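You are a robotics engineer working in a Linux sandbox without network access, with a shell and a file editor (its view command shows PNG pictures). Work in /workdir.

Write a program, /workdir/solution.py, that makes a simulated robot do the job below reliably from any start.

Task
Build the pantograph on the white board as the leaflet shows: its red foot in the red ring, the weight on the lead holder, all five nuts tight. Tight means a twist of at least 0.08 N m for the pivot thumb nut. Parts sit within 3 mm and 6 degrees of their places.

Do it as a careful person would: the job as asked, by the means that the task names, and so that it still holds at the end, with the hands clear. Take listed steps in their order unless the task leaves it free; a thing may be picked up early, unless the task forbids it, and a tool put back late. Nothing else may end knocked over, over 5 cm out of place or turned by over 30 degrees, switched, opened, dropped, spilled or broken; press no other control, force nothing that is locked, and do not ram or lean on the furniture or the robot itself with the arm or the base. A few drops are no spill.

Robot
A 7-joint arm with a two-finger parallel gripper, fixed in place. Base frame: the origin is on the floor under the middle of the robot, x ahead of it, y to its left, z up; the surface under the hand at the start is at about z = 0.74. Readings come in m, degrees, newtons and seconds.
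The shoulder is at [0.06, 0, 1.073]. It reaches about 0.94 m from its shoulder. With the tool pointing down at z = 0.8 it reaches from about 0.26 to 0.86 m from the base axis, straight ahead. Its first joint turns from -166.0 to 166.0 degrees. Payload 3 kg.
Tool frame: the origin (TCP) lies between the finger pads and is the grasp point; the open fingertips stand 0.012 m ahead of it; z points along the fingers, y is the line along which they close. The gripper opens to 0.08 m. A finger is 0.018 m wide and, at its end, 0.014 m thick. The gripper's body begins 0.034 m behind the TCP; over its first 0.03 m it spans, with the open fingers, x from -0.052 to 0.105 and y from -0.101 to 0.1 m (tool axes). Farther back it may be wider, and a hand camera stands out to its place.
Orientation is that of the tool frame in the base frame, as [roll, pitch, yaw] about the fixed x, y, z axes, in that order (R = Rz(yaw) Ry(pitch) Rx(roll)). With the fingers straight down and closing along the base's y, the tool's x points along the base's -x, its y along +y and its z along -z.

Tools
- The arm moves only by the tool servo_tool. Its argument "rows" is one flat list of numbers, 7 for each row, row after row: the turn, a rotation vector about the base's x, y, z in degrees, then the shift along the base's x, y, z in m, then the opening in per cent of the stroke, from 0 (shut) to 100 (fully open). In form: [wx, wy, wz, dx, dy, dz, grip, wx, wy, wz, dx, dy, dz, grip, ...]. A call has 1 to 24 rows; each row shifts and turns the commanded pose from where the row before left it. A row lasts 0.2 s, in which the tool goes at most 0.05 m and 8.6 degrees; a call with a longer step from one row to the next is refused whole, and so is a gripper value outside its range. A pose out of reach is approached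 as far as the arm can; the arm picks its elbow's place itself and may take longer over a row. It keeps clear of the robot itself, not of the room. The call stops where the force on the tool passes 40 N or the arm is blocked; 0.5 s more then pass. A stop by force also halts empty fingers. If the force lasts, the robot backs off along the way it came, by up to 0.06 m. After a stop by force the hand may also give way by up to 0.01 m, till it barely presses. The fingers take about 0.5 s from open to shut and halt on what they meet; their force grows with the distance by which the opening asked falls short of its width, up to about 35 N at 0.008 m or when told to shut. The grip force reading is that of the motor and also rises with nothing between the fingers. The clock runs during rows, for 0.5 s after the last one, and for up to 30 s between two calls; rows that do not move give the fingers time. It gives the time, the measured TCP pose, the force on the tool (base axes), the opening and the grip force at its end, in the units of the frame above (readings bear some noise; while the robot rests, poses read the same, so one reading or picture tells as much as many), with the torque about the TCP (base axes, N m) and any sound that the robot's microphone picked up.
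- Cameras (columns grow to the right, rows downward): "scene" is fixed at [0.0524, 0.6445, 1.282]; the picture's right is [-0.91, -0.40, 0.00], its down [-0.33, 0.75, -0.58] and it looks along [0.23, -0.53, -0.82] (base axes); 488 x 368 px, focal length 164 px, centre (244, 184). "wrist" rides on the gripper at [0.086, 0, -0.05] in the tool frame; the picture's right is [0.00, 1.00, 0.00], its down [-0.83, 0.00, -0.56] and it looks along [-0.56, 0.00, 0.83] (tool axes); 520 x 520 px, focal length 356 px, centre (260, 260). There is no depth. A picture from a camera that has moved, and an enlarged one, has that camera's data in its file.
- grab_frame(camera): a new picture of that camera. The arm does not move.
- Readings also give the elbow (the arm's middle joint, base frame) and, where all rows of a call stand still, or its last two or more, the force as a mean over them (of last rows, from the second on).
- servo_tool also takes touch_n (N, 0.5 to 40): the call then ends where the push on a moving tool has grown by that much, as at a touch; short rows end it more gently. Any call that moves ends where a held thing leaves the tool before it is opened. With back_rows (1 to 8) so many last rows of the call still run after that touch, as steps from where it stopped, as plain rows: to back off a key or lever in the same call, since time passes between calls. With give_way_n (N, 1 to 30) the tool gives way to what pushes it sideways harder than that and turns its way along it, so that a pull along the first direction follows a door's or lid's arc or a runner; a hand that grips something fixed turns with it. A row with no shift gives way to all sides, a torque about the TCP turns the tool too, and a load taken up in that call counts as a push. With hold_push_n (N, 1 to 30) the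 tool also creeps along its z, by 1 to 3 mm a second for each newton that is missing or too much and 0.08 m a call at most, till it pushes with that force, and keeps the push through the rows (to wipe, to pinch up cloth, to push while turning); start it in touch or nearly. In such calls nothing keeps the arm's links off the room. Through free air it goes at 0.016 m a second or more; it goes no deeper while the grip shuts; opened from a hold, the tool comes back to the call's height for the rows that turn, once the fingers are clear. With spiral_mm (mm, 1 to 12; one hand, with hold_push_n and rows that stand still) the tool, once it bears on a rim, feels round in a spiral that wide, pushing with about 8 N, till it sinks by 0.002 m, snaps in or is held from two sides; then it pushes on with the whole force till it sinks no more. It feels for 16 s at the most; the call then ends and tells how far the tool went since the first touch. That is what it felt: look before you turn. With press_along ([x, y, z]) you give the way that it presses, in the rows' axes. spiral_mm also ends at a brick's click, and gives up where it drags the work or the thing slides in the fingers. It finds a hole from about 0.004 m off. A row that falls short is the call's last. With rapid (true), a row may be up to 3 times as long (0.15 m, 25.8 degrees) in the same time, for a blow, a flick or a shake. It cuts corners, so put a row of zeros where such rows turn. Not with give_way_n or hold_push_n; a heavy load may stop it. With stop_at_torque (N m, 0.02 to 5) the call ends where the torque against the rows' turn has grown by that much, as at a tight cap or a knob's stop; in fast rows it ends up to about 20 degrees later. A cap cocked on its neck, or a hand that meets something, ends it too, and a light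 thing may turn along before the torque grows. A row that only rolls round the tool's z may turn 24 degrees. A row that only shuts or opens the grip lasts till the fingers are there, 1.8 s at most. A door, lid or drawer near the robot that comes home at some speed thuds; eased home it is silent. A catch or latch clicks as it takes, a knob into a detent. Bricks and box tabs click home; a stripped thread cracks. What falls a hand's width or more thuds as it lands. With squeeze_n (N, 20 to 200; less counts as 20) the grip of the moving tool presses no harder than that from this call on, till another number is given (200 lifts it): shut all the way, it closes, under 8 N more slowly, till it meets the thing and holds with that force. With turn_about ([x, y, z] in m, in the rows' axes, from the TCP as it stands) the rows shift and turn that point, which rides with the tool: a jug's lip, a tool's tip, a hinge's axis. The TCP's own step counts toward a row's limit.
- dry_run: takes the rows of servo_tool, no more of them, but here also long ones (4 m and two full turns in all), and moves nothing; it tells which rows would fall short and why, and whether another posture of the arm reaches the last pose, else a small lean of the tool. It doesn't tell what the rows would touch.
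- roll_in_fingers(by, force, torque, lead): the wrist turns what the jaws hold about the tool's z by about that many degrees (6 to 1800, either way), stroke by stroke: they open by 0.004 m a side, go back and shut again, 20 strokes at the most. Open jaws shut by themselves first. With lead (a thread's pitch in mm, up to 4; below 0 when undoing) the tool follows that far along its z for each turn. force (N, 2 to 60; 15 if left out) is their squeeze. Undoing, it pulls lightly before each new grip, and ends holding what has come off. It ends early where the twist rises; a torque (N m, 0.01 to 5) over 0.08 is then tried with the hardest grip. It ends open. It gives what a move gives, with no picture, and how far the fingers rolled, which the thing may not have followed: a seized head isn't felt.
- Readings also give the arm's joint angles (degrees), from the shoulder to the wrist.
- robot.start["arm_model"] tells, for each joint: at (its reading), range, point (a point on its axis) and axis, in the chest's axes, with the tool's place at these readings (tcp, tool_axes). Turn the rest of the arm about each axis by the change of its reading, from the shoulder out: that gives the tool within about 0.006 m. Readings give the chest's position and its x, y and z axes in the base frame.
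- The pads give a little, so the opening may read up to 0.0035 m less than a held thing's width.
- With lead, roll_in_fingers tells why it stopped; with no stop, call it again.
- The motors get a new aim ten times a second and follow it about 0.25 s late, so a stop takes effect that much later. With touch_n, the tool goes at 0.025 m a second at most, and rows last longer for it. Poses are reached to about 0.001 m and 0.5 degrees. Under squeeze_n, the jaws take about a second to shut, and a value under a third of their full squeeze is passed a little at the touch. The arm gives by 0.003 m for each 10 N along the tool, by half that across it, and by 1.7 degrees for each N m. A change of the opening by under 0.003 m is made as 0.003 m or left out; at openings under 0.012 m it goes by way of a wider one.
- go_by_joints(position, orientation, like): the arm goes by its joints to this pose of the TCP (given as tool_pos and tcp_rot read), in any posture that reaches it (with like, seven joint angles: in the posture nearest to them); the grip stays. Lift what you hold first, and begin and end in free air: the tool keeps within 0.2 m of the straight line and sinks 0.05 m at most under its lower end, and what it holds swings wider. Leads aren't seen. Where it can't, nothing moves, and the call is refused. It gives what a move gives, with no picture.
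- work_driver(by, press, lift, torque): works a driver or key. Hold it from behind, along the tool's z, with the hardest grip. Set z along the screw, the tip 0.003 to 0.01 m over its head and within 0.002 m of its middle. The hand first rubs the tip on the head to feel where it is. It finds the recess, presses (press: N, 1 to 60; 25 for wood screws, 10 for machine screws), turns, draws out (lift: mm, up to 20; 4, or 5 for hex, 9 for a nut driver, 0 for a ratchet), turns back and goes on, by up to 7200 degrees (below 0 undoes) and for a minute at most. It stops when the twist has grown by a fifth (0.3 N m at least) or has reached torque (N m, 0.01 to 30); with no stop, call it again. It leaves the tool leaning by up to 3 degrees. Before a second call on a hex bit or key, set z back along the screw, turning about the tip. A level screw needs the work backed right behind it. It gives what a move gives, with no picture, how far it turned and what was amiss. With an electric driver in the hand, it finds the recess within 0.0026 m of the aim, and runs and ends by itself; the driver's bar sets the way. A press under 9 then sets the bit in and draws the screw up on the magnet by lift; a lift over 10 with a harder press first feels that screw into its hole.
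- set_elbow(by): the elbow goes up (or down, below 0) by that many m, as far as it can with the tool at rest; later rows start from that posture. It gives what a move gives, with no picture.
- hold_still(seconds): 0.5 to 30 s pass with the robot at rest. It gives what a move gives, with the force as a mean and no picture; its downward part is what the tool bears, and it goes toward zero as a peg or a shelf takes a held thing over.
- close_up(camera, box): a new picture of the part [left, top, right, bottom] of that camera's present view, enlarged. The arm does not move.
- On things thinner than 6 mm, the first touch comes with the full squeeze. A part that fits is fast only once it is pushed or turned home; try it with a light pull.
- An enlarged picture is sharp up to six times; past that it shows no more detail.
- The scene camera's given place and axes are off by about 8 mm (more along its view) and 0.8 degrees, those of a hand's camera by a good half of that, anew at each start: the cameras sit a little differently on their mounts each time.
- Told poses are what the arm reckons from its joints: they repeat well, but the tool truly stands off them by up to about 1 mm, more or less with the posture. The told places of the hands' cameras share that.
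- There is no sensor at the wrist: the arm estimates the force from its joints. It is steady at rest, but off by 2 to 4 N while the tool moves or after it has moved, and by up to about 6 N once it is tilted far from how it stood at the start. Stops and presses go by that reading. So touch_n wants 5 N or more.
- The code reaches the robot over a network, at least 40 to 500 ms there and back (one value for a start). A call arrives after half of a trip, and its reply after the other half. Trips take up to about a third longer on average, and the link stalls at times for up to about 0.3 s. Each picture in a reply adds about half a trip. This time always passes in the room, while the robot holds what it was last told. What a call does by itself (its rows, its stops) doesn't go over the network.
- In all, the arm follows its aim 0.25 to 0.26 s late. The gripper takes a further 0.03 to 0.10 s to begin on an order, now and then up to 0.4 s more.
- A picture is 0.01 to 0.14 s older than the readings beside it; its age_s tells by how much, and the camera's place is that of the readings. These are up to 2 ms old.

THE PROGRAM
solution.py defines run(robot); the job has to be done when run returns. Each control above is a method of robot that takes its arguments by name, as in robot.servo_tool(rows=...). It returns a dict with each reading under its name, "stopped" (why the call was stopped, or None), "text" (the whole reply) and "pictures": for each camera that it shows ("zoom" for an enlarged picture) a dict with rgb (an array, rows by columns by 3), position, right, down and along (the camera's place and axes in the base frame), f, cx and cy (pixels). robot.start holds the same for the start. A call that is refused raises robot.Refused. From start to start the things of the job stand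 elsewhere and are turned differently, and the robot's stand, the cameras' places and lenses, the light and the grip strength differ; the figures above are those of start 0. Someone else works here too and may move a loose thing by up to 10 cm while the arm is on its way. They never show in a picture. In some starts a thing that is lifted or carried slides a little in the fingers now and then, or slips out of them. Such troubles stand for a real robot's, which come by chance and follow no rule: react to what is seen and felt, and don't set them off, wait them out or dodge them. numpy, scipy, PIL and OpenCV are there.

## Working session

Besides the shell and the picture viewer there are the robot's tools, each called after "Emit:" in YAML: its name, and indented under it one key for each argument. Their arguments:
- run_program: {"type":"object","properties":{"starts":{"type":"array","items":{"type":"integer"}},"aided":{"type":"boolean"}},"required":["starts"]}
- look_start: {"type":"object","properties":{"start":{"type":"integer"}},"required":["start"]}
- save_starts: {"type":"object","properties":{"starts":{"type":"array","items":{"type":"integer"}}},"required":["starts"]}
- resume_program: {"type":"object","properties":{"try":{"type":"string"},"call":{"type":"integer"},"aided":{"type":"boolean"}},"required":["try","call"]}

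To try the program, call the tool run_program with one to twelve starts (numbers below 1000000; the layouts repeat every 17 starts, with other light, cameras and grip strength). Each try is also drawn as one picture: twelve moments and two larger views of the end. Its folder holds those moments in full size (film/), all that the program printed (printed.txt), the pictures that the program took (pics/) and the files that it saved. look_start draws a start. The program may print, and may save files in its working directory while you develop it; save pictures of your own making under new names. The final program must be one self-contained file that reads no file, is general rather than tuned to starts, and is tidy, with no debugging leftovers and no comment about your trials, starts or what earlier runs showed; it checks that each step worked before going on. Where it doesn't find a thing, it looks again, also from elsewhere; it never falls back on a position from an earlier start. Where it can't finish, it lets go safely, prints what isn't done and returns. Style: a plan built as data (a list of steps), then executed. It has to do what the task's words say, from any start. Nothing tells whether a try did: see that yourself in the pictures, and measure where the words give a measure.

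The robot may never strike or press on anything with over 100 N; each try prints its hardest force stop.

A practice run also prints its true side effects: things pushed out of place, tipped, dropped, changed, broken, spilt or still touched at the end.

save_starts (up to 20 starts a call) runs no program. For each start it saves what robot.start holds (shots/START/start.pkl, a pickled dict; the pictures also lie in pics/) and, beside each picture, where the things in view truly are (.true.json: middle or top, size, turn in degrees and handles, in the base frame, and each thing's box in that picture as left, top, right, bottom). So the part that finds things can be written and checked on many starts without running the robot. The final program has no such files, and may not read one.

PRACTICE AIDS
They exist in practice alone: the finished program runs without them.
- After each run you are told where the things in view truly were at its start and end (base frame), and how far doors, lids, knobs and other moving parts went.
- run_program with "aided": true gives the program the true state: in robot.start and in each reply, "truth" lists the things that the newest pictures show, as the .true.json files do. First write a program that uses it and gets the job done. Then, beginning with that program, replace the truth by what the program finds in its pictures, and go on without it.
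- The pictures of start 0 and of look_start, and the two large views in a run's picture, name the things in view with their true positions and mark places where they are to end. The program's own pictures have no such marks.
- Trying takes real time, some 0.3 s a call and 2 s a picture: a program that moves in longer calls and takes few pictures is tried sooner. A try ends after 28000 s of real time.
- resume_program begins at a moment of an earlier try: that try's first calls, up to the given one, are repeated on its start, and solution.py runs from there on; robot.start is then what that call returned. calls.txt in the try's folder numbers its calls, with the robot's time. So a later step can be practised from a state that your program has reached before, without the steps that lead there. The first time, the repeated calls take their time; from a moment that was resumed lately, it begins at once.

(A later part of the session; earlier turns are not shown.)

Emit:
run_program:
  starts: [34,36,37,40]
  aided: true

```text
start 34: the program ran to its end; ended at 327 s after 253 calls; force stops 0; side effects: none; picture: runs/018_start34/film.png
truly, at the start (base frame, m): long pale bar middle [0.262, 0.573, 0.765], turned 45.0 degrees; short pale bar middle [0.124, 0.561, 0.765], turned -143.0 degrees; long dark bar middle [0.616, 0.22, 0.769], turned 45.0 degrees; short dark bar middle [0.619, 0.131, 0.764], turned 45.0 degrees; ring weight middle [0.729, 0.211, 0.755], turned 82.0 degrees; pivot thumb nut middle [0.655, 0.107, 0.755], turned 155.0 degrees; pivot thumb nut middle [0.705, 0.153, 0.755], turned 151.0 degrees; pivot thumb nut middle [0.772, 0.187, 0.755], turned -150.0 degrees; pivot thumb nut middle [0.722, 0.269, 0.755], turned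 49.0 degrees; white drawing board middle [0.438, 0.396, 0.764], turned -45.0 degrees; pantograph kit board middle [0.438, 0.396, 0.76], turned -45.0 degrees; pantograph leaflet middle [0.628, 0.609, 0.873], turned -45.0 degrees
truly, at the end (base frame, m): long pale bar middle [0.396, 0.463, 0.775], turned 5.0 degrees; short pale bar middle [0.445, 0.348, 0.775], turned 5.0 degrees; nylon washer middle [0.504, 0.354, 0.776], turned -156.0 degrees; nylon washer middle [0.385, 0.343, 0.776], turned -1.0 degrees; nylon washer middle [0.396, 0.462, 0.776], turned 18.0 degrees; long dark bar middle [0.616, 0.22, 0.769], turned 45.0 degrees; short dark bar middle [0.619, 0.131, 0.764], turned 45.0 degrees; ring weight middle [0.729, 0.211, 0.755], turned 82.0 degrees; pivot thumb nut middle [0.655, 0.107, 0.755], turned 156.0 degrees; pivot thumb nut middle [0.705, 0.153, 0.755], turned 151.0 degrees; pivot thumb nut middle [0.772, 0.187, 0.755], turned -150.0 degrees; pivot thumb nut middle [0.722, 0.269, 0.755], turned 49.0 degrees; yellow t-shirt middle [0.917, 0.337, 0.762], its own corners (two of the hem, then the upper outer ends) [[0.898, 0.285, 0.743], [0.916, 0.344, 0.742], [0.984, 0.316, 0.741], [0.805, 0.387, 0.741]], the middle of its top edge [0.924, 0.394, 0.742], 22% lying open; white drawing board middle [0.438, 0.396, 0.764], turned -45.0 degrees; pantograph kit board middle [0.438, 0.396, 0.76], turned -45.0 degrees; pantograph leaflet middle [0.628, 0.609, 0.873], turned -45.0 degrees
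long dark bar on the top and right studs: the long dark bar cannot be taken as it lies
long dark bar on the top and right studs: the long dark bar cannot be taken as it lies
long dark bar on the top and right studs: the long dark bar cannot be taken as it lies
long dark bar on the top and right studs: the long dark bar cannot be taken as it lies
long dark bar on the top and right studs: the long dark bar cannot be taken as it lies
long dark bar on the top and right studs: the long dark bar cannot be taken as it lies
long dark bar on the top and right studs: the long dark bar cannot be taken as it lies
long dark bar on the top and right studs: the long dark bar cannot be taken as it lies
Giving up: 8 attempts failed
Not done: long dark bar on the top and right studs

start 36: the program ran to its end; ended at 397 s after 273 calls; force stops 0; side effects: none; picture: runs/018_start36/film.png
truly, at the start (base frame, m): long pale bar middle [0.262, 0.573, 0.765], turned 45.0 degrees; short pale bar middle [0.216, 0.585, 0.765], turned 43.0 degrees; nylon washer middle [0.092, 0.594, 0.759], turned -45.0 degrees; nylon washer middle [0.134, 0.636, 0.759], turned -45.0 degrees; nylon washer middle [0.177, 0.679, 0.759], turned -45.0 degrees; nylon washer middle [0.219, 0.721, 0.759], turned -45.0 degrees; long dark bar middle [0.616, 0.22, 0.769], turned 45.0 degrees; short dark bar middle [0.619, 0.131, 0.764], turned 45.0 degrees; lead holder middle [0.293, 0.697, 0.789], turned -45.0 degrees; ring weight middle [0.696, 0.146, 0.755], turned -160.0 degrees; pivot thumb nut middle [0.651, 0.096, 0.755], turned -81.0 degrees; pivot thumb nut middle [0.53, 0.035, 0.746], turned -38.0 degrees; pivot thumb nut middle [0.583, 0.029, 0.755], turned 43.0 degrees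; pivot thumb nut middle [0.783, 0.185, 0.755], turned 137.0 degrees; pivot thumb nut middle [0.804, 0.241, 0.755], turned 106.0 degrees; white drawing board middle [0.438, 0.396, 0.764], turned -45.0 degrees
truly, at the end (base frame, m): long pale bar middle [0.395, 0.462, 0.775], turned 4.0 degrees; short pale bar middle [0.445, 0.347, 0.775], turned 3.0 degrees; nylon washer middle [0.386, 0.344, 0.776], turned 77.0 degrees; nylon washer middle [0.505, 0.351, 0.776], turned 175.0 degrees; nylon washer middle [0.396, 0.462, 0.776], turned 16.0 degrees; long dark bar middle [0.616, 0.22, 0.769], turned 45.0 degrees; short dark bar middle [0.618, 0.131, 0.764], turned 45.0 degrees; lead holder middle [0.293, 0.697, 0.789], turned -45.0 degrees; ring weight middle [0.696, 0.146, 0.755], turned -160.0 degrees; pivot thumb nut middle [0.65, 0.096, 0.755], turned -81.0 degrees; pivot thumb nut middle [0.53, 0.035, 0.746], turned -38.0 degrees; pivot thumb nut middle [0.583, 0.029, 0.755], turned 43.0 degrees; pivot thumb nut middle [0.783, 0.185, 0.755], turned 137.0 degrees; pivot thumb nut middle [0.804, 0.241, 0.755], turned 106.0 degrees; yellow t-shirt middle [0.917, 0.337, 0.762], its own corners (two of the hem, then the upper outer ends) [[0.898, 0.285, 0.743], [0.916, 0.344, 0.742], [0.984, 0.316, 0.741], [0.805, 0.387, 0.741]], the middle of its top edge [0.924, 0.394, 0.742], 22% lying open; white drawing board middle [0.438, 0.396, 0.764], turned -45.0 degrees
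long pale bar on the post: the long pale bar is no longer where it was
long dark bar on the top and right studs: the long dark bar cannot be taken as it lies
long dark bar on the top and right studs: the long dark bar cannot be taken as it lies
long dark bar on the top and right studs: the long dark bar cannot be taken as it lies
long dark bar on the top and right studs: the long dark bar cannot be taken as it lies
long dark bar on the top and right studs: the long dark bar cannot be taken as it lies
long dark bar on the top and right studs: the long dark bar cannot be taken as it lies
long dark bar on the top and right studs: the long dark bar cannot be taken as it lies
long dark bar on the top and right studs: the long dark bar cannot be taken as it lies
Giving up: 8 attempts failed
Not done: long dark bar on the top and right studs

start 37: the program ran to its end; ended at 2141 s after 850 calls; force stops 0; side effects: none; picture: runs/018_start37/film.png
truly, at the start (base frame, m): long pale bar middle [0.291, 0.501, 0.765], turned -138.0 degrees; short pale bar middle [0.172, 0.513, 0.765], turned 39.0 degrees; nylon washer middle [0.127, 0.559, 0.759], turned -45.0 degrees; nylon washer middle [0.17, 0.601, 0.759], turned -45.0 degrees; nylon washer middle [0.212, 0.644, 0.759], turned -45.0 degrees; long dark bar middle [0.626, 0.166, 0.769], turned -141.0 degrees; short dark bar middle [0.654, 0.096, 0.764], turned 45.0 degrees; lead holder middle [0.329, 0.661, 0.789], turned -45.0 degrees; ring weight middle [0.767, 0.209, 0.755], turned -45.0 degrees; pivot thumb nut middle [0.744, 0.118, 0.755], turned 19.0 degrees; pivot thumb nut middle [0.74, 0.282, 0.755], turned 174.0 degrees; pivot thumb nut middle [0.618, -0.026, 0.751], turned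 19.0 degrees; pivot thumb nut middle [0.728, 0.17, 0.755], turned -30.0 degrees
truly, at the end (base frame, m): long pale bar middle [0.432, 0.425, 0.775], turned 4.0 degrees; short pale bar middle [0.482, 0.31, 0.775], turned 3.0 degrees; long dark bar middle [0.541, 0.311, 0.778], turned -95.0 degrees; short dark bar middle [0.427, 0.366, 0.782], turned 85.0 degrees; pivot thumb nut middle [0.432, 0.425, 0.791], turned 30.0 degrees; pivot thumb nut middle [0.422, 0.306, 0.791], turned 122.0 degrees; pivot thumb nut middle [0.312, 0.417, 0.78], turned -148.0 degrees; pantograph leaflet middle [0.669, 0.615, 0.873], turned -48.0 degrees; white drawing board middle [0.474, 0.36, 0.764], turned -45.0 degrees; pantograph kit board middle [0.475, 0.361, 0.76], turned -45.0 degrees
nut tight on the right stud: the stud in its hole is not seen in its place
nut tight on the right stud: the stud in its hole is not seen in its place
nut tight on the right stud: the stud in its hole is not seen in its place
lead holder in the sleeve: the lead holder is not seated
lead holder in the sleeve: no lead holder was found
lead holder in the sleeve: no lead holder was found
lead holder in the sleeve: no lead holder was found
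lead holder in the sleeve: no lead holder was found
lead holder in the sleeve: no lead holder was found
lead holder in the sleeve: no lead holder was found
lead holder in the sleeve: no lead holder was found
Giving up: 8 attempts failed
Not done: lead holder in the sleeve

start 40: the program ran to its end; ended at 954 s after 436 calls; force stops 0; side effects: none; picture: runs/018_start40/film.png
truly, at the start (base frame, m): long pale bar middle [0.332, 0.502, 0.765], turned 45.0 degrees; short pale bar middle [0.221, 0.666, 0.76], turned 67.0 degrees; long dark bar middle [0.704, 0.163, 0.769], turned -128.0 degrees; short dark bar middle [0.689, 0.06, 0.764], turned 45.0 degrees; ring weight middle [0.837, 0.208, 0.755], turned 80.0 degrees; pivot thumb nut middle [0.775, 0.117, 0.755], turned 81.0 degrees; pivot thumb nut middle [0.688, -0.023, 0.755], turned -107.0 degrees; pivot thumb nut middle [0.756, 0.064, 0.755], turned -33.0 degrees; pivot thumb nut middle [0.886, 0.168, 0.755], turned 59.0 degrees; pivot thumb nut middle [0.571, -0.008, 0.746], turned -28.0 degrees; white drawing board middle [0.509, 0.325, 0.764], turned -45.0 degrees; pantograph kit board middle [0.509, 0.325, 0.76], turned -45.0 degrees
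truly, at the end (base frame, m): long pale bar middle [0.467, 0.389, 0.775], turned 4.0 degrees; short pale bar middle [0.516, 0.274, 0.775], turned 3.0 degrees; nylon washer middle [0.456, 0.271, 0.776], turned -16.0 degrees; long dark bar middle [0.576, 0.277, 0.778], turned -95.0 degrees; short dark bar middle [0.461, 0.33, 0.782], turned 85.0 degrees; lead holder middle [0.364, 0.626, 0.789], turned -45.0 degrees; ring weight middle [0.837, 0.208, 0.755], turned 80.0 degrees; pivot thumb nut middle [0.467, 0.389, 0.791], turned -105.0 degrees; pivot thumb nut middle [0.688, -0.023, 0.755], turned -107.0 degrees; pivot thumb nut middle [0.558, 0.009, 0.746], turned -10.0 degrees; white drawing board middle [0.51, 0.325, 0.764], turned -45.0 degrees; pantograph kit board middle [0.509, 0.325, 0.76], turned -45.0 degrees
nut tight on the left stud: the hand did not get there: out of reach
nut tight on the top stud: the nut is not in the fingers
nut tight on the top stud: the nut is not in the fingers
nut tight on the top stud: the nut is not in the fingers
nut tight on the top stud: the nut is not in the fingers
nut tight on the top stud: the nut is not in the fingers
nut tight on the top stud: the nut is not in the fingers
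nut tight on the top stud: the nut is not in the fingers
nut tight on the top stud: the nut is not in the fingers
Giving up: 8 attempts failed
Not done: nut tight on the top stud
```

```bash
cd /workdir && grep -v '^   #' runs/018_start37/trace.txt | cut -c1-210
```

```text
outline None 0.22
outline 0 0.23
outline 30 0.93
calibrated [472.82 359.86 758.29] -44.92 [ 88.97   0.06 -46.49] [0.18 0.43 0.03]
touched 0.261 [472.83 359.86 758.88] -44.9 [ 88.69   0.03 -47.32] [0.29 0.44 0.02]
stock [('long dark bar', 1.5, 245, -28), ('long pale bar', 1.3, -228, -29), ('short dark bar', 1.4, 315, -59), ('short pale bar', 1.3, -321, -106), ('nut', 1.8, 318, 146), ('nut', 1.8, 362, 19), ('washer', 1.4,
STEP long pale bar on the post
001 inspect long pale bar fit 0.71 at [-223.4   90.5   -1.5] yaw -92.66 tilt 0.4 ERR [-0.6 -0.9  0.4] yaw 0.43 tilt 0
002 before grasp long pale bar fit 0.77 at [-223.7   90.8   -1.5] yaw -92.62 tilt 0.4 d [-0.25 -0.21  0.03] [-0.    0.02  0.05] ERR [-0.8 -0.7  0.5] yaw 0.48 tilt 0
003 in hand long pale bar fit 0.83 at [-224.    90.3   16.7] yaw -92.53 tilt 0.3 d [0.5  0.11 0.49] [-0.26  0.03  0.02] ERR [-0.1 -0.5  0.7] yaw -0.44 tilt 0
004 seat post fit 0.87 at [-155.   -74.5    0.5] yaw -0.00 tilt 0.2 d [-0.04  0.47  0.48] [ 0.14 -0.14  0.  ]
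005 in hand long pale bar fit 0.86 at [-155.4  -74.    32.5] yaw 49.91 tilt 0.1 d [ 0.09  0.04 -0.06] [0.08 0.04 0.02] ERR [ 0.3 -0.2  1.1] yaw 0.01 tilt 0
hover miss [ 0.1  -0.22 15.65] [ 0.06 -0.1   0.14]
lowered 1.02
006 in hand long pale bar fit 0.79 at [-154.4  -74.4    8.9] yaw 49.89 tilt 0.3 d [ 0.13 -0.08  0.4 ] [-0.15 -0.18 -0.01] ERR [-0.1 -0.7  0.9] yaw -0.01 tilt 0
007 seated long pale bar fit 0.72 at [-154.7  -74.3    9.1] yaw 49.84 tilt 0.1 d [0.43 0.01 1.41] [ 0.   -0.15  0.07] ERR [-0.3 -0.6  0.8] yaw -0.06 tilt 0
STEP short pale bar with its red foot in the ring
008 inspect short pale bar fit 0.61 at [-327.5 -164.8   -1. ] yaw 83.64 tilt 0.1 ERR [ 0.3 -1.2  0.4] yaw -0.26 tilt 0
009 before grasp short pale bar fit 0.77 at [-327.2 -165.    -0.8] yaw 83.79 tilt 0.1 d [-0.21 -0.18  0.16] [-0.02 -0.01  0.15] ERR [ 0.5 -1.5  0.5] yaw -0.12 tilt 0
010 in hand short pale bar fit 0.70 at [-326.9 -164.3   16.7] yaw 83.67 tilt 0.2 d [ 0.54 -0.    0.17] [-0.34 -0.23  0.13] ERR [ 0.1 -0.1  1.3] yaw -0.23 tilt 0
011 seat ring fit 0.95 at [ -0.1 -74.6   0.9] yaw 0.00 tilt 0.1 d [-0.07  0.45  0.87] [-0.05 -0.05  0.  ]
012 in hand short pale bar fit 0.72 at [ -0.1 -74.7  23.9] yaw 50.03 tilt 0.2 d [ 0.   -0.06  0.19] [-0.01 -0.17 -0.05] ERR [ 0.2 -0.6  1.6] yaw 0.13 tilt 0
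hover miss [ 0.34 -0.48  6.6 ] [ 0.07 -0.34  0.15]
lowered 0.3
013 in hand short pale bar fit 0.73 at [  0.2 -74.8   9.3] yaw 49.98 tilt 0.5 d [-0.    0.    0.21] [ 0.06 -0.17 -0.02] ERR [-0.1 -0.1  1.1] yaw 0.08 tilt 0
014 seated short pale bar fit 0.55 at [ -0.2 -75.4   9.2] yaw 49.92 tilt 0.4 d [-0.7  -0.36  0.87] [-0.06  0.35  0.04] ERR [ 0.3 -1.3  0.2] yaw 0.01 tilt 0
STEP washer on the left stud
015 inspect washer fit 0.77 at [-384.7   76.2   -2. ] yaw 0.00 tilt 0.0 ERR [ 0.6 -0.4 -0.1] tilt 0
016 before grasp washer fit 0.98 at [-384.7   76.    -1.9] yaw -0.00 tilt 0.0 d [-0.09 -0.18  0.06] [-0. -0. -0.] ERR [ 0.5 -0.5 -0.1] tilt 0
017 in hand washer fit 0.97 at [-385.3   76.7   16.6] yaw 165.21 tilt 0.9 d [0.98 0.01 1.03] [-0.67 -0.13 -0.  ] ERR [-0.8 -0.5  0.5] tilt 2
018 seat stud fit 0.76 at [-77.1  17.3   1. ] yaw 0.00 tilt 0.1 d [0.43 0.72 0.95] [-0.09 -0.    0.  ]
019 in hand washer fit 0.90 at [-77.1  18.   43.3] yaw -135.12 tilt 0.3 d [-0.27  0.07  0.11] [-0.56  0.06  0.  ] ERR [ 0.6 -0.7  0.2] tilt 1
hover miss [-0.31 -0.27 19.24] [-0.13  0.03  0.28]
lowered 3.5
020 seated washer fit 0.82 at [-77.5  17.8  14.8] yaw -135.00 tilt 0.2 d [-0.07 -0.64 -0.23] [ 0.1  -0.12 -0.  ] ERR [-0.5 -1.6 -0.4] tilt 0
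STEP washer on the top stud
021 inspect washer fit 0.74 at [-385.    16.1   -2. ] yaw 0.00 tilt 0.0 ERR [ 0.3 -1.  -0.1] tilt 0
022 before grasp washer fit 0.97 at [-385.1   16.3   -1.9] yaw -0.00 tilt 0.0 d [-0.05  0.13  0.13] [-0.   -0.01 -0.  ] ERR [ 0.3 -0.9  0. ] tilt 0
023 in hand washer fit 0.97 at [-384.4   16.5   16.9] yaw -179.85 tilt 0.6 d [ 0.29 -0.04  0.61] [-0.65  0.27  0.  ] ERR [ 0.2 -1.4  0.8] tilt 1
024 seat stud fit 0.71 at [ -0.2 109.5   0.5] yaw -0.00 tilt 0.1 d [-0.18  1.26  0.48] [ 0.02 -0.07  0.  ]
025 in hand washer fit 0.86 at [  1.  109.3  43.3] yaw 44.80 tilt 0.6 d [ 0.15  0.01 -0.1 ] [-0.57  0.37  0.  ] ERR [ 0.1 -0.5  0.2] tilt 1
hover miss [-0.33  0.51 18.32] [ 0.01 -0.14 -0.2 ]
lowered 3.5
026 seated washer fit 0.84 at [ -0.2 109.8  15.5] yaw 45.00 tilt 0.3 d [0.17 0.23 0.5 ] [-0.03  0.28  0.  ] ERR [-0.4 -0.7  0.4] tilt 0
STEP washer on the right stud
027 inspect washer fit 0.73 at [-385.2  -44.    -2. ] yaw 0.00 tilt 0.0 ERR [-0.5 -1.  -0.1] tilt 0
028 before grasp washer fit 0.96 at [-384.7  -43.9   -1.9] yaw -0.00 tilt 0.0 d [0.47 0.11 0.05] [-0.01 -0.01 -0.  ] ERR [-0.  -0.9 -0.1] tilt 0
029 in hand washer fit 0.96 at [-384.9  -44.3   15.8] yaw 134.77 tilt 0.4 d [ 0.24 -0.14  0.17] [ 0.22  0.28 -0.  ] ERR [ 0.5 -0.6  0.7] tilt 0
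030 seat stud fit 0.74 at [77.6 17.   1.1] yaw 0.00 tilt 0.1 d [0.06 0.42 1.12] [-0.01 -0.08 -0.  ]
031 in hand washer fit 0.88 at [76.8 16.6 42.8] yaw 45.12 tilt 0.5 d [-0.06 -0.05 -0.  ] [ 0.13  0.56 -0.  ] ERR [ 0.4 -0.4  0.7] tilt 0
hover miss [-0.12 -0.45 19.1 ] [ 0.01 -0.04  0.12]
lowered 3.5
032 seated washer fit 0.83 at [76.9 17.7 15. ] yaw 45.00 tilt 0.1 d [-0.02  0.91  0.01] [-0.06 -0.04 -0.  ] ERR [-0.2 -0.1 -0.1] tilt 0
STEP washer on the red stud
033 inspect washer fit 0.87 at [-385.  -103.8   -2. ] yaw 0.00 tilt 0.0 ERR [ 0.5 -0.7 -0.1] tilt 0
034 before grasp washer fit 0.98 at [-385.  -103.9   -2. ] yaw 0.00 tilt 0.0 d [-0.04 -0.03 -0.01] [-0.01 -0.02  0.  ] ERR [ 0.5 -0.8 -0.1] tilt 0
035 in hand washer fit 0.94 at [-385.  -104.    16.5] yaw 150.02 tilt 0.6 d [ 0.22 -0.04  0.74] [-0.38  0.34  0.  ] ERR [ 0.6 -1.   0.4] tilt 1
036 seat stud fit 0.77 at [  0.1 -74.8   0.9] yaw 0.00 tilt 0.1 d [0.05 0.25 0.92] [-0.03 -0.12 -0.  ]
037 in hand washer fit 0.93 at [ -0.3 -75.3  42.7] yaw 44.86 tilt 0.5 d [-0.05 -0.    0.  ] [-0.34  0.56  0.  ] ERR [-0.2 -0.6  0.6] tilt 1
hover miss [ 0.05 -0.02 18.91] [ 0.11 -0.11 -0.14]
lowered 3.5
038 seated washer fit 0.80 at [  0.4 -74.9  16.4] yaw 45.00 tilt 0.4 d [ 0.17 -0.36  1.39] [ 0.15  0.39 -0.01] ERR [-0.9 -1.6  1.3] tilt 0
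STEP long dark bar on the top and right studs
039 inspect long dark bar fit 0.83 at [257.7  90.4  11.4] yaw -96.18 tilt 0.6 ERR [-0.6 -0.7  0.6] yaw -0.08 tilt 0
040 before grasp long dark bar fit 0.80 at [258.   90.7  11.5] yaw -96.25 tilt 0.6 d [-0.25  0.08  0.05] [ 0.    0.03 -0.07] ERR [-0.5 -0.4  0.6] yaw -0.15 tilt 0
041 in hand long dark bar fit 0.89 at [258.2  90.7  31.4] yaw -96.31 tilt 0.9 d [0.31 0.04 0.41] [ 0.03  0.73 -0.1 ] ERR [-0.4 -0.4  1. ] yaw -0.21 tilt 0
042 seat stud with its washer fit 0.82 at [ -1.  110.3  -0. ] yaw 0.00 tilt 0.0 d [-1.03  2.07 -0.01] [0.   0.01 0.  ]
043 seat stud with its washer fit 0.79 at [78.1 17.6  0.6] yaw -0.00 tilt 0.1 d [0.58 0.99 0.64] [ 0.05 -0.01 -0.  ]
044 in hand long dark bar fit 0.94 at [ -0.5 109.8  42. ] yaw -49.48 tilt 0.8 d [ 0.13 -0.04  0.22] [-0.   -0.76 -0.06] ERR [ 0.3 -0.7  0.9] yaw -0.38 tilt 1
hover miss [-0.04  0.28 15.2 ] [-0.23 -0.16  0.05]
lowered 0.81
045 in hand long dark bar fit 0.81 at [ -0.1 110.6  20.5] yaw -49.87 tilt 0.2 d [-0.13 -0.32 -0.14] [ 0.14  0.41 -0.34] ERR [-0.7 -1.1  1.5] yaw -0.78 tilt 0
046 seated long dark bar fit 0.73 at [  0.6 111.3  19.3] yaw -49.76 tilt 0.2 d [-0.57  1.4   0.04] [ 0.08  0.13 -0.24] ERR [ 0.3 -0.3  0.4] yaw 0.34 tilt 0
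STEP short dark bar on the left and red studs
047 inspect short dark bar fit 0.89 at [ 315.1 -119.3    2.4] yaw 89.93 tilt 0.9 ERR [-0.1 -1.   0.7] yaw 0.02 tilt 0
048 before grasp short dark bar fit 0.89 at [ 314.9 -119.5    2.5] yaw 89.92 tilt 0.9 d [-0.19  0.19  0.13] [ 0.    0.   -0.01] ERR [-0.3 -1.2  0.8] yaw 0.01 tilt 0
049 in hand short dark bar fit 0.92 at [ 314.7 -119.6   21.1] yaw 89.95 tilt 0.8 d [ 0.07 -0.04  0.18] [-0.01  0.27 -0.11] ERR [ 0.2 -0.6  0.3] yaw 0.04 tilt 0
050 seat stud with its washer fit 0.79 at [-77.   19.8   0. ] yaw 0.00 tilt 0.0 d [0.46 3.19 0.01] [0. 0. 0.]
051 seat stud with its washer fit 0.73 at [  1.4 -73.    0.8] yaw -0.00 tilt 0.0 d [1.41 2.   0.76] [ 0.01 -0.03  0.  ]
052 in hand short dark bar fit 0.89 at [  1.2 -72.7  43.4] yaw 130.22 tilt 0.2 d [ 0.01  0.08 -0.3 ] [-0.08  0.24  0.11] ERR [-0.1 -1.   0.6] yaw 0.31 tilt 1
hover miss [-0.07 -0.26 14.64] [-0.13  0.18  0.01]
lowered 0.3
053 in hand short dark bar fit 0.86 at [  0.9 -72.5  20.5] yaw 130.20 tilt 0.2 d [ 0.04 -0.06  0.32] [-0.05 -0.25 -0.04] ERR [-0.3 -0.8  0.9] yaw 0.30 tilt 1
054 seated short dark bar fit 0.77 at [  1.  -72.3  19.8] yaw 130.25 tilt 0.2 d [ 0.04 -0.1   0.62] [-0.08  0.19  0.04] ERR [-0.3 -0.6  1. ] yaw 0.34 tilt 0
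STEP nut tight on the post
055 inspect nut fit 0.80 at [315.5  46.  -10. ] yaw 0.00 tilt 0.0 ERR [ 0.  -0.3 -0.1] tilt 0
056 before grasp nut fit 0.89 at [315.3  46.1 -10.1] yaw -0.00 tilt 0.1 d [-0.17  0.08 -0.09] [-0.08 -0.03 -0.  ] ERR [-0.1 -0.3 -0.2] tilt 0
057 in hand nut fit 0.92 at [314.7  45.9   7.7] yaw 120.30 tilt 0.3 d [ 0.25 -0.05  0.44] [-0.06 -0.4  -0.  ] ERR [-0.8  0.9 -0.4] tilt 1
058 seat post in its hole fit 0.75 at [-154.   -72.9    1. ] yaw -0.00 tilt 0.0 d [1.   2.1  1.04] [ 0.   -0.01 -0.  ]
059 in hand nut fit 0.88 at [-153.5  -72.4   32.3] yaw -135.10 tilt 0.6 d [-0.6   0.01  0.26] [-0.04 -0.33 -0.  ] ERR [-0.6 -0.7  0.2] tilt 1
hover miss [ 0.4  -0.46  8.11] [ 0.12  0.15 -0.  ]
lowered 5.01
060 seated nut fit 0.91 at [-153.9  -73.4   19.4] yaw -135.00 tilt 0.7 d [0.25 0.48 4.42] [-0.43 -0.58  0.  ] ERR [ 0.4 -0.3  0.3] tilt 0
rolled 400 None 4.418158313770785
061 seated nut fit 0.94 at [-154.   -73.1   16.4] yaw -135.00 tilt 0.7 d [0.08 0.23 1.44] [-0.74 -0.06 -0.  ] ERR [-0.4 -0.8  0.3] tilt 0
rolled 1800 None 1.444354343606971
062 seated nut fit 0.92 at [-153.7  -73.3   15.8] yaw -135.00 tilt 0.3 d [-0.02  0.51  0.76] [ 0.02 -0.27  0.  ] ERR [ 0.6 -0.2  0.6] tilt 0
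rolled 720 the twist at the wrist rose to the torque asked for 0.7562871563778657
STEP nut tight on the left stud
063 inspect nut fit 0.86 at [318.9 147.1 -10. ] yaw 0.00 tilt 0.0 ERR [-0.3 -0.4 -0.1] tilt 0
064 before grasp nut fit 0.96 at [318.9 147.4 -10.3] yaw -0.00 tilt 0.2 d [ 0.    0.31 -0.28] [-0.16 -0.02 -0.  ] ERR [-0.3 -0.1 -0.4] tilt 0
065 in hand nut fit 0.92 at [318.9 147.7   8.5] yaw 89.61 tilt 0.3 d [ 0.43 -0.04  0.24] [-0.01  0.34 -0.  ] ERR [-0.3  0.3  0.4] tilt 0
066 seat stud in its hole fit 0.77 at [-76.4  18.7   0.6] yaw 0.00 tilt 0.1 d [1.17 2.08 0.57] [ 0.03  0.04 -0.  ]
067 in hand nut fit 0.93 at [-76.5  17.9  42.5] yaw 135.07 tilt 1.0 d [-0.55 -0.01  0.24] [-0.02  0.82  0.  ] ERR [-0.2 -0.8  0.4] tilt 0
hover miss [-0.49  0.46  7.7 ] [-0.06 -0.19 -0.03]
lowered 4.8
068 seated nut fit 0.95 at [-76.2  18.6  30.2] yaw 135.00 tilt 0.7 d [-0.08 -0.12  4.18] [ 0.48  0.56 -0.  ] ERR [ 0.1 -0.   0.1] tilt 0
rolled 400 None 4.176357417396417
069 seated nut fit 0.76 at [-76.3  18.6  28.5] yaw 134.99 tilt 0.8 d [-0.23  0.07  2.49] [-0.26 -0.8  -0.02] ERR [-0.6  0.5  1.4] tilt 0
rolled 1800 None 2.4901032106433334
070 seated nut fit 0.74 at [-76.5  18.3  25.7] yaw 135.00 tilt 0.1 d [-0.15  0.4  -0.31] [ 0.04  0.13 -0.  ] ERR [-1.6  1.  -0.4] tilt 0
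rolled 720 the twist at the wrist rose to the torque asked for -0.3110473897061894
STEP nut tight on the top stud
071 inspect nut fit 0.85 at [244.6 133.1 -10. ] yaw 0.00 tilt 0.0 ERR [-0.4  0.4 -0.1] tilt 0
072 before grasp nut fit 0.92 at [244.9 132.8 -10.6] yaw 0.00 tilt 0.1 d [ 0.36 -0.3  -0.55] [-0.11 -0.01  0.  ] ERR [ 0.   0.1 -0.7] tilt 0
073 in hand nut fit 0.94 at [245.  134.4   7.8] yaw 90.21 tilt 0.4 d [ 1.07 -0.02  0.79] [-0.06  0.01 -0.  ] ERR [-0.6  1.  -0.4] tilt 0
074 seat stud in its hole fit 0.75 at [  4.6 106.7   0.5] yaw 0.00 tilt 0.0 d [ 4.61 -1.5   0.47] [ 0.02  0.05 -0.  ]
075 in hand nut fit 0.91 at [  5.  106.3  43.8] yaw 134.80 tilt 0.1 d [-0.81 -0.01  0.4 ] [-0.02  0.24  0.  ] ERR [-0.2 -0.7  0.6] tilt 1
hover miss [-0.2   0.08  7.76] [-0.03 -0.14 -0.2 ]
lowered 5.05
076 seated nut fit 0.95 at [  5.3 106.8  30.3] yaw 135.00 tilt 0.7 d [-0.39 -0.55  4.28] [ 0.57  0.38 -0.  ] ERR [ 0.1 -0.1  0.2] tilt 0
rolled 400 None 4.279289362282796
077 seated nut fit 0.86 at [  4.3 106.2  28.1] yaw 134.99 tilt 0.4 d [-0.19  0.64  2.13] [-0.15 -0.33 -0.01] ERR [-0.2 -0.1  1. ] tilt 0
rolled 1800 None 2.1325839137240266
078 seated nut fit 0.91 at [  3.8 105.4  26.8] yaw 135.00 tilt 1.0 d [-0.22  1.55  0.82] [-0.37  0.91  0.01] ERR [-0.1 -0.1  0.7] tilt 0
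rolled 720 the twist at the wrist rose to the torque asked for 0.8191390393543259
STEP nut tight on the right stud
079 inspect nut fit 0.84 at [363.7  19.9 -10. ] yaw 0.00 tilt 0.0 ERR [-0.6 -0.2 -0.1] tilt 0
080 before grasp nut fit 0.96 at [363.6  19.9 -10.4] yaw 0.00 tilt 0.1 d [-0.09 -0.01 -0.36] [-0.12  0.01  0.  ] ERR [-0.6 -0.3 -0.5] tilt 0
081 in hand nut fit 0.91 at [363.   21.1   8. ] yaw 90.20 tilt 0.6 d [ 1.1  -0.07  0.45] [-0.02  0.46  0.  ] ERR [-0.5  0.3 -0.2] tilt 0
082 seat stud in its hole fit 0.72 at [81.6 13.5  0.8] yaw -0.00 tilt 0.0 d [ 4.11 -3.12  0.8 ] [ 0.01 -0.01 -0.  ]
TROUBLE the stud in its hole is not seen in its place
083 seat stud in its hole fit 0.75 at [81.7 13.5  1. ] yaw -0.00 tilt 0.0 d [ 4.2  -3.15  0.96] [ 0.02 -0.03 -0.  ]
TROUBLE the stud in its hole is not seen in its place
084 seat stud in its hole fit 0.72 at [81.5 13.6  0.7] yaw -0.00 tilt 0.0 d [ 3.97 -3.07  0.74] [ 0.02 -0.02 -0.  ]
TROUBLE the stud in its hole is not seen in its place
085 seat stud in its hole fit 0.75 at [81.3 13.6  0.7] yaw 0.00 tilt 0.0 d [ 3.83 -3.06  0.68] [0.03 0.02 0.  ]
086 in hand nut fit 0.92 at [81.1 13.1 43.2] yaw 134.94 tilt 0.4 d [-0.1  -0.01  0.09] [ 0.04  0.3  -0.  ] ERR [-0.3 -0.4  0.1] tilt 0
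hover miss [ 0.27 -1.18  7.81] [ 0.18 -0.06 -0.06]
lowered 5.11
087 seated nut fit 0.96 at [81.7 13.6 30.5] yaw 135.01 tilt 1.0 d [-0.12 -0.36  4.48] [0.72 0.64 0.  ] ERR [ 0.3 -1.2  0.4] tilt 0
rolled 400 None 4.47851531952783
088 seated nut fit 0.94 at [81.8 13.7 27.8] yaw 135.00 tilt 0.9 d [-0.32 -0.41  1.78] [-0.11 -0.87  0.  ] ERR [-0.2 -0.6  0.7] tilt 0
rolled 1800 None 1.7814390687125012
089 seated nut fit 0.91 at [81.8 14.2 27. ] yaw 134.99 tilt 0.6 d [ 0.21 -0.73  0.99] [-0.    0.59 -0.01] ERR [ 0.3 -0.7  0.9] tilt 0
rolled 720 the twist at the wrist rose to the torque asked for 0.9879167590672893
STEP nut tight on the red stud
090 inspect nut fit 0.78 at [ 376.1 -167.6  -12.8] yaw 0.31 tilt 45.1 ERR [ 0.2 -0.3  0.3] tilt 44
091 before grasp nut fit 0.86 at [ 376.  -167.9  -12.9] yaw 0.29 tilt 45.1 d [-0.02 -0.29  0.16] [-0.06 -0.02 -0.  ] ERR [ 0.2 -0.7  0.2] tilt 44
092 in hand nut fit 0.90 at [ 375.9 -166.6    5.7] yaw 90.98 tilt 48.3 d [ 0.51 -0.05 -0.42] [ 0.05 -3.26  0.  ] ERR [-0.6 -0.3  0.6] tilt 45
093 inspect nut fit 0.79 at [ 384.7 -130.2  -10. ] yaw 0.00 tilt 0.0 ERR [-0.5 -0.4 -0.1] tilt 0
094 before grasp nut fit 0.92 at [ 384.3 -130.6  -10.4] yaw 0.00 tilt 0.1 d [-0.38 -0.41 -0.39] [-0.11  0.    0.  ] ERR [-0.8 -0.8 -0.5] tilt 0
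095 in hand nut fit 0.93 at [ 385.  -129.3    8.3] yaw 90.10 tilt 0.4 d [ 0.8  -0.04  0.91] [-0.15 -0.33 -0.  ] ERR [-0.2  0.6  0.2] tilt 0
096 seat stud in its hole fit 0.73 at [  1.  -74.3   0.7] yaw -0.00 tilt 0.0 d [1.02 0.68 0.74] [ 0.02  0.01 -0.  ]
097 in hand nut fit 0.95 at [  1.5 -74.4  42.8] yaw 135.03 tilt 0.4 d [-0.42  0.02  0.24] [-0.02 -0.34 -0.  ] ERR [-0.5 -0.4 -0.3] tilt 1
hover miss [-0.46 -0.35  7.91] [ 0.04 -0.07  0.03]
lowered 5.51
098 seated nut fit 0.94 at [  0.8 -74.4  30.4] yaw 135.00 tilt 0.8 d [0.16 0.1  4.4 ] [0.57 0.61 0.  ] ERR [-0.5 -1.   0.3] tilt 0
rolled 400 None 4.395137763168279
099 seated nut fit 0.94 at [  1.2 -74.3  27.6] yaw 135.00 tilt 0.8 d [-0.25 -0.11  1.62] [-0.17 -0.73 -0.  ] ERR [-0.  -1.1  0.5] tilt 0
rolled 1800 None 1.6245562869089412
100 seated nut fit 0.90 at [  1.2 -74.3  26.7] yaw 135.00 tilt 0.5 d [-0.03 -0.12  0.7 ] [-0.3   0.35  0.  ] ERR [-0.2 -0.9  0.6] tilt 0
rolled 720 the twist at the wrist rose to the torque asked for 0.6995458871123148
STEP lead holder in the sleeve
101 inspect lead holder fit 0.65 at [-313.5  110.7   -9.2] yaw 0.00 tilt 0.9 ERR [-0.  -1.2  0.6] tilt 0
102 before grasp lead holder fit 0.78 at [-313.3  110.8   -8.8] yaw 0.00 tilt 0.8 d [ 0.15 -0.01  0.44] [ 0.18 -0.13 -0.  ] ERR [ 0.2 -1.2  1.1] tilt 0
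103 in hand lead holder fit 0.85 at [-315.   113.7   35.1] yaw 119.91 tilt 1.2 d [ 1.88 -0.06 -0.3 ] [ 0.41 -2.1   0.01] ERR [-0.7  0.6  0.9] tilt 0
104 seat sleeve fit 0.97 at [158.5 -77.7   0.9] yaw 0.00 tilt 0.1 d [ 3.51 -2.65  0.87] [-0.08 -0.06 -0.  ]
105 in hand lead holder fit 0.82 at [160.3 -79.6  49.7] yaw 135.07 tilt 2.2 d [-0.29 -0.04  0.8 ] [-0.22  2.13  0.  ] ERR [-1.2 -0.   1.6] tilt 1
hover miss [-0.65 -0.25 39.96] [-0.13  0.1   0.18]
lowered 1.0
106 seated lead holder fit 0.64 at [159.5 -78.    2.1] yaw 135.00 tilt 0.1 d [-1.05 -0.56  2.1 ] [ 0.13 -0.07  0.  ] ERR [ 0.6 -0.9  2. ] tilt 0
TROUBLE the lead holder is not seated
107 inspect lead holder fit 0.13 at [-327.3  140.3  -27.9] yaw 3.68 tilt 33.1 ERR [-477.   197.6  -34.5] tilt 0
stock [('nut', 0.5, -77, 17), ('weight', 0.8, -441, -207), ('washer', 0.7, -385, -46), ('weight', 0.8, -315, 111), ('weight', 1.8, 316, 101), ('weight', 0.9, -91, -215), ('lead holder', 0.3, -315, 110)]
108 inspect lead holder fit 0.36 at [-297.1   81.4   63.8] yaw 51.86 tilt 141.3 ERR [-468.1  180.5   -7.6] tilt 0
stock [('weight', 1.2, 316, 100), ('weight', 0.9, 158, -216), ('weight', 0.7, 447, -235), ('lead holder', 0.3, -315, 110)]
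109 inspect lead holder fit 0.25 at [-312.   113.1   -7.4] yaw 0.01 tilt 1.9 ERR [-472.2  190.8   -7.5] tilt 0
stock [('weight', 1.4, 315, 101), ('weight', 1.0, 351, -229), ('lead holder', 0.3, -315, 110)]
110 inspect lead holder fit 0.09 at [-313.5  112.   -34.6] yaw 0.00 tilt 0.2 ERR [-472.4  189.   -34.7] tilt 0
TROUBLE no lead holder was found
stock [('weight', 1.4, 316, 101), ('weight', 0.9, 349, -230), ('lead holder', 0.3, -315, 110)]
111 inspect lead holder fit 0.12 at [-327.6  139.6  -27.5] yaw 3.69 tilt 32.7 ERR [-477.1  197.3  -34. ] tilt 0
stock [('weight', 1.2, 316, 100), ('weight', 0.9, 159, -216), ('lead holder', 0.3, -315, 110)]
112 inspect lead holder fit 0.34 at [-306.5  114.8   78.9] yaw -132.23 tilt 171.8 ERR [-470.7  189.6   -0.8] tilt 0
stock [('weight', 1.4, 315, 101), ('weight', 0.9, 349, -230), ('lead holder', 0.3, -315, 110)]
113 inspect lead holder fit 0.12 at [-327.   140.3  -28. ] yaw 3.54 tilt 32.9 ERR [-477.1  197.7  -34.6] tilt 0
TROUBLE no lead holder was found
stock [('weight', 1.4, 315, 101), ('weight', 0.9, 348, -229), ('lead holder', 0.3, -315, 110)]
114 inspect lead holder fit 0.12 at [-326.7  140.3  -26.6] yaw 3.54 tilt 33.1 ERR [-476.8  197.4  -33.2] tilt 0
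stock [('weight', 1.2, 316, 101), ('weight', 0.9, 159, -218), ('lead holder', 0.3, -315, 110)]
115 inspect lead holder fit 0.24 at [-313.4  114.2   -6.6] yaw 0.00 tilt 0.8 ERR [-472.   191.    -6.7] tilt 0
stock [('weight', 1.4, 316, 101), ('weight', 0.9, 349, -229), ('lead holder', 0.3, -315, 110)]
116 inspect lead holder fit 0.17 at [-314.5  111.4  -34.1] yaw -0.00 tilt 0.7 ERR [-473.   188.6  -34.2] tilt 0
TROUBLE no lead holder was found
stock [('weight', 1.4, 315, 100), ('weight', 0.9, 348, -229), ('lead holder', 0.3, -315, 110)]
117 inspect lead holder fit 0.16 at [-315.1  114.6  -33.9] yaw 0.03 tilt 3.2 ERR [-473.4  189.6  -34.1] tilt 0
stock [('weight', 1.2, 316, 101), ('weight', 0.9, 159, -218), ('lead holder', 0.3, -315, 110)]
118 inspect lead holder fit 0.34 at [-306.6  114.2   78.5] yaw -138.19 tilt 172.0 ERR [-470.8  189.4   -1.2] tilt 0
stock [('weight', 1.4, 316, 101), ('weight', 0.9, 348, -230), ('lead holder', 0.3, -315, 110)]
119 inspect lead holder fit 0.17 at [-315.   112.6  -34.7] yaw 0.01 tilt 1.4 ERR [-473.3  189.   -34.8] tilt 0
TROUBLE no lead holder was found
stock [('weight', 1.4, 316, 101), ('weight', 0.9, 349, -229), ('lead holder', 0.3, -315, 110)]
120 inspect lead holder fit 0.09 at [-325.4  140.5  -28.3] yaw 3.03 tilt 32.4 ERR [-476.8  197.6  -34.6] tilt 0
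stock [('weight', 1.2, 316, 100), ('weight', 0.9, 158, -216), ('lead holder', 0.3, -315, 110)]
121 inspect lead holder fit 0.34 at [-316.9  112.4   77.8] yaw 149.02 tilt 177.2 ERR [-474.   189.    -2.2] tilt 0
stock [('weight', 1.4, 316, 101), ('weight', 0.9, 350, -230), ('lead holder', 0.3, -315, 110)]
122 inspect lead holder fit 0.10 at [-328.3  139.   -27.7] yaw 3.75 tilt 32.2 ERR [-477.4  197.2  -34. ] tilt 0
TROUBLE no lead holder was found
stock [('weight', 1.4, 315, 101), ('weight', 0.9, 348, -229), ('lead holder', 0.3, -315, 110)]
123 inspect lead holder fit 0.11 at [-327.4  139.6  -27.9] yaw 3.60 tilt 32.5 ERR [-477.1  197.3  -34.3] tilt 0
stock [('weight', 1.2, 316, 100), ('weight', 0.9, 159, -217), ('lead holder', 0.3, -315, 110)]
124 inspect lead holder fit 0.35 at [-306.7  114.4   78.9] yaw -134.35 tilt 172.2 ERR [-470.7  189.4   -0.8] tilt 0
stock [('weight', 1.4, 316, 101), ('weight', 0.9, 349, -229), ('lead holder', 0.3, -315, 110)]
125 inspect lead holder fit 0.14 at [-327.6  139.3  -27.5] yaw 3.72 tilt 32.6 ERR [-477.   197.1  -33.9] tilt 0
TROUBLE no lead holder was found
stock [('weight', 1.4, 316, 101), ('weight', 0.9, 348, -229), ('lead holder', 0.3, -315, 110)]
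126 inspect lead holder fit 0.08 at [-326.9  139.6  -27.8] yaw 3.53 tilt 32.3 ERR [-476.7  197.4  -34.1] tilt 0
stock [('weight', 1.2, 316, 100), ('weight', 1.0, 159, -216), ('lead holder', 0.3, -315, 110)]
127 inspect lead holder fit 0.24 at [-311.9  113.5   -6.3] yaw 0.00 tilt 0.8 ERR [-471.4  190.7   -6.4] tilt 0
stock [('weight', 1.4, 316, 101), ('weight', 0.9, 349, -229), ('lead holder', 0.3, -315, 110)]
128 inspect lead holder fit 0.13 at [-327.6  140.   -27.1] yaw 3.75 tilt 33.1 ERR [-477.1  197.5  -33.7] tilt 0
TROUBLE no lead holder was found
```

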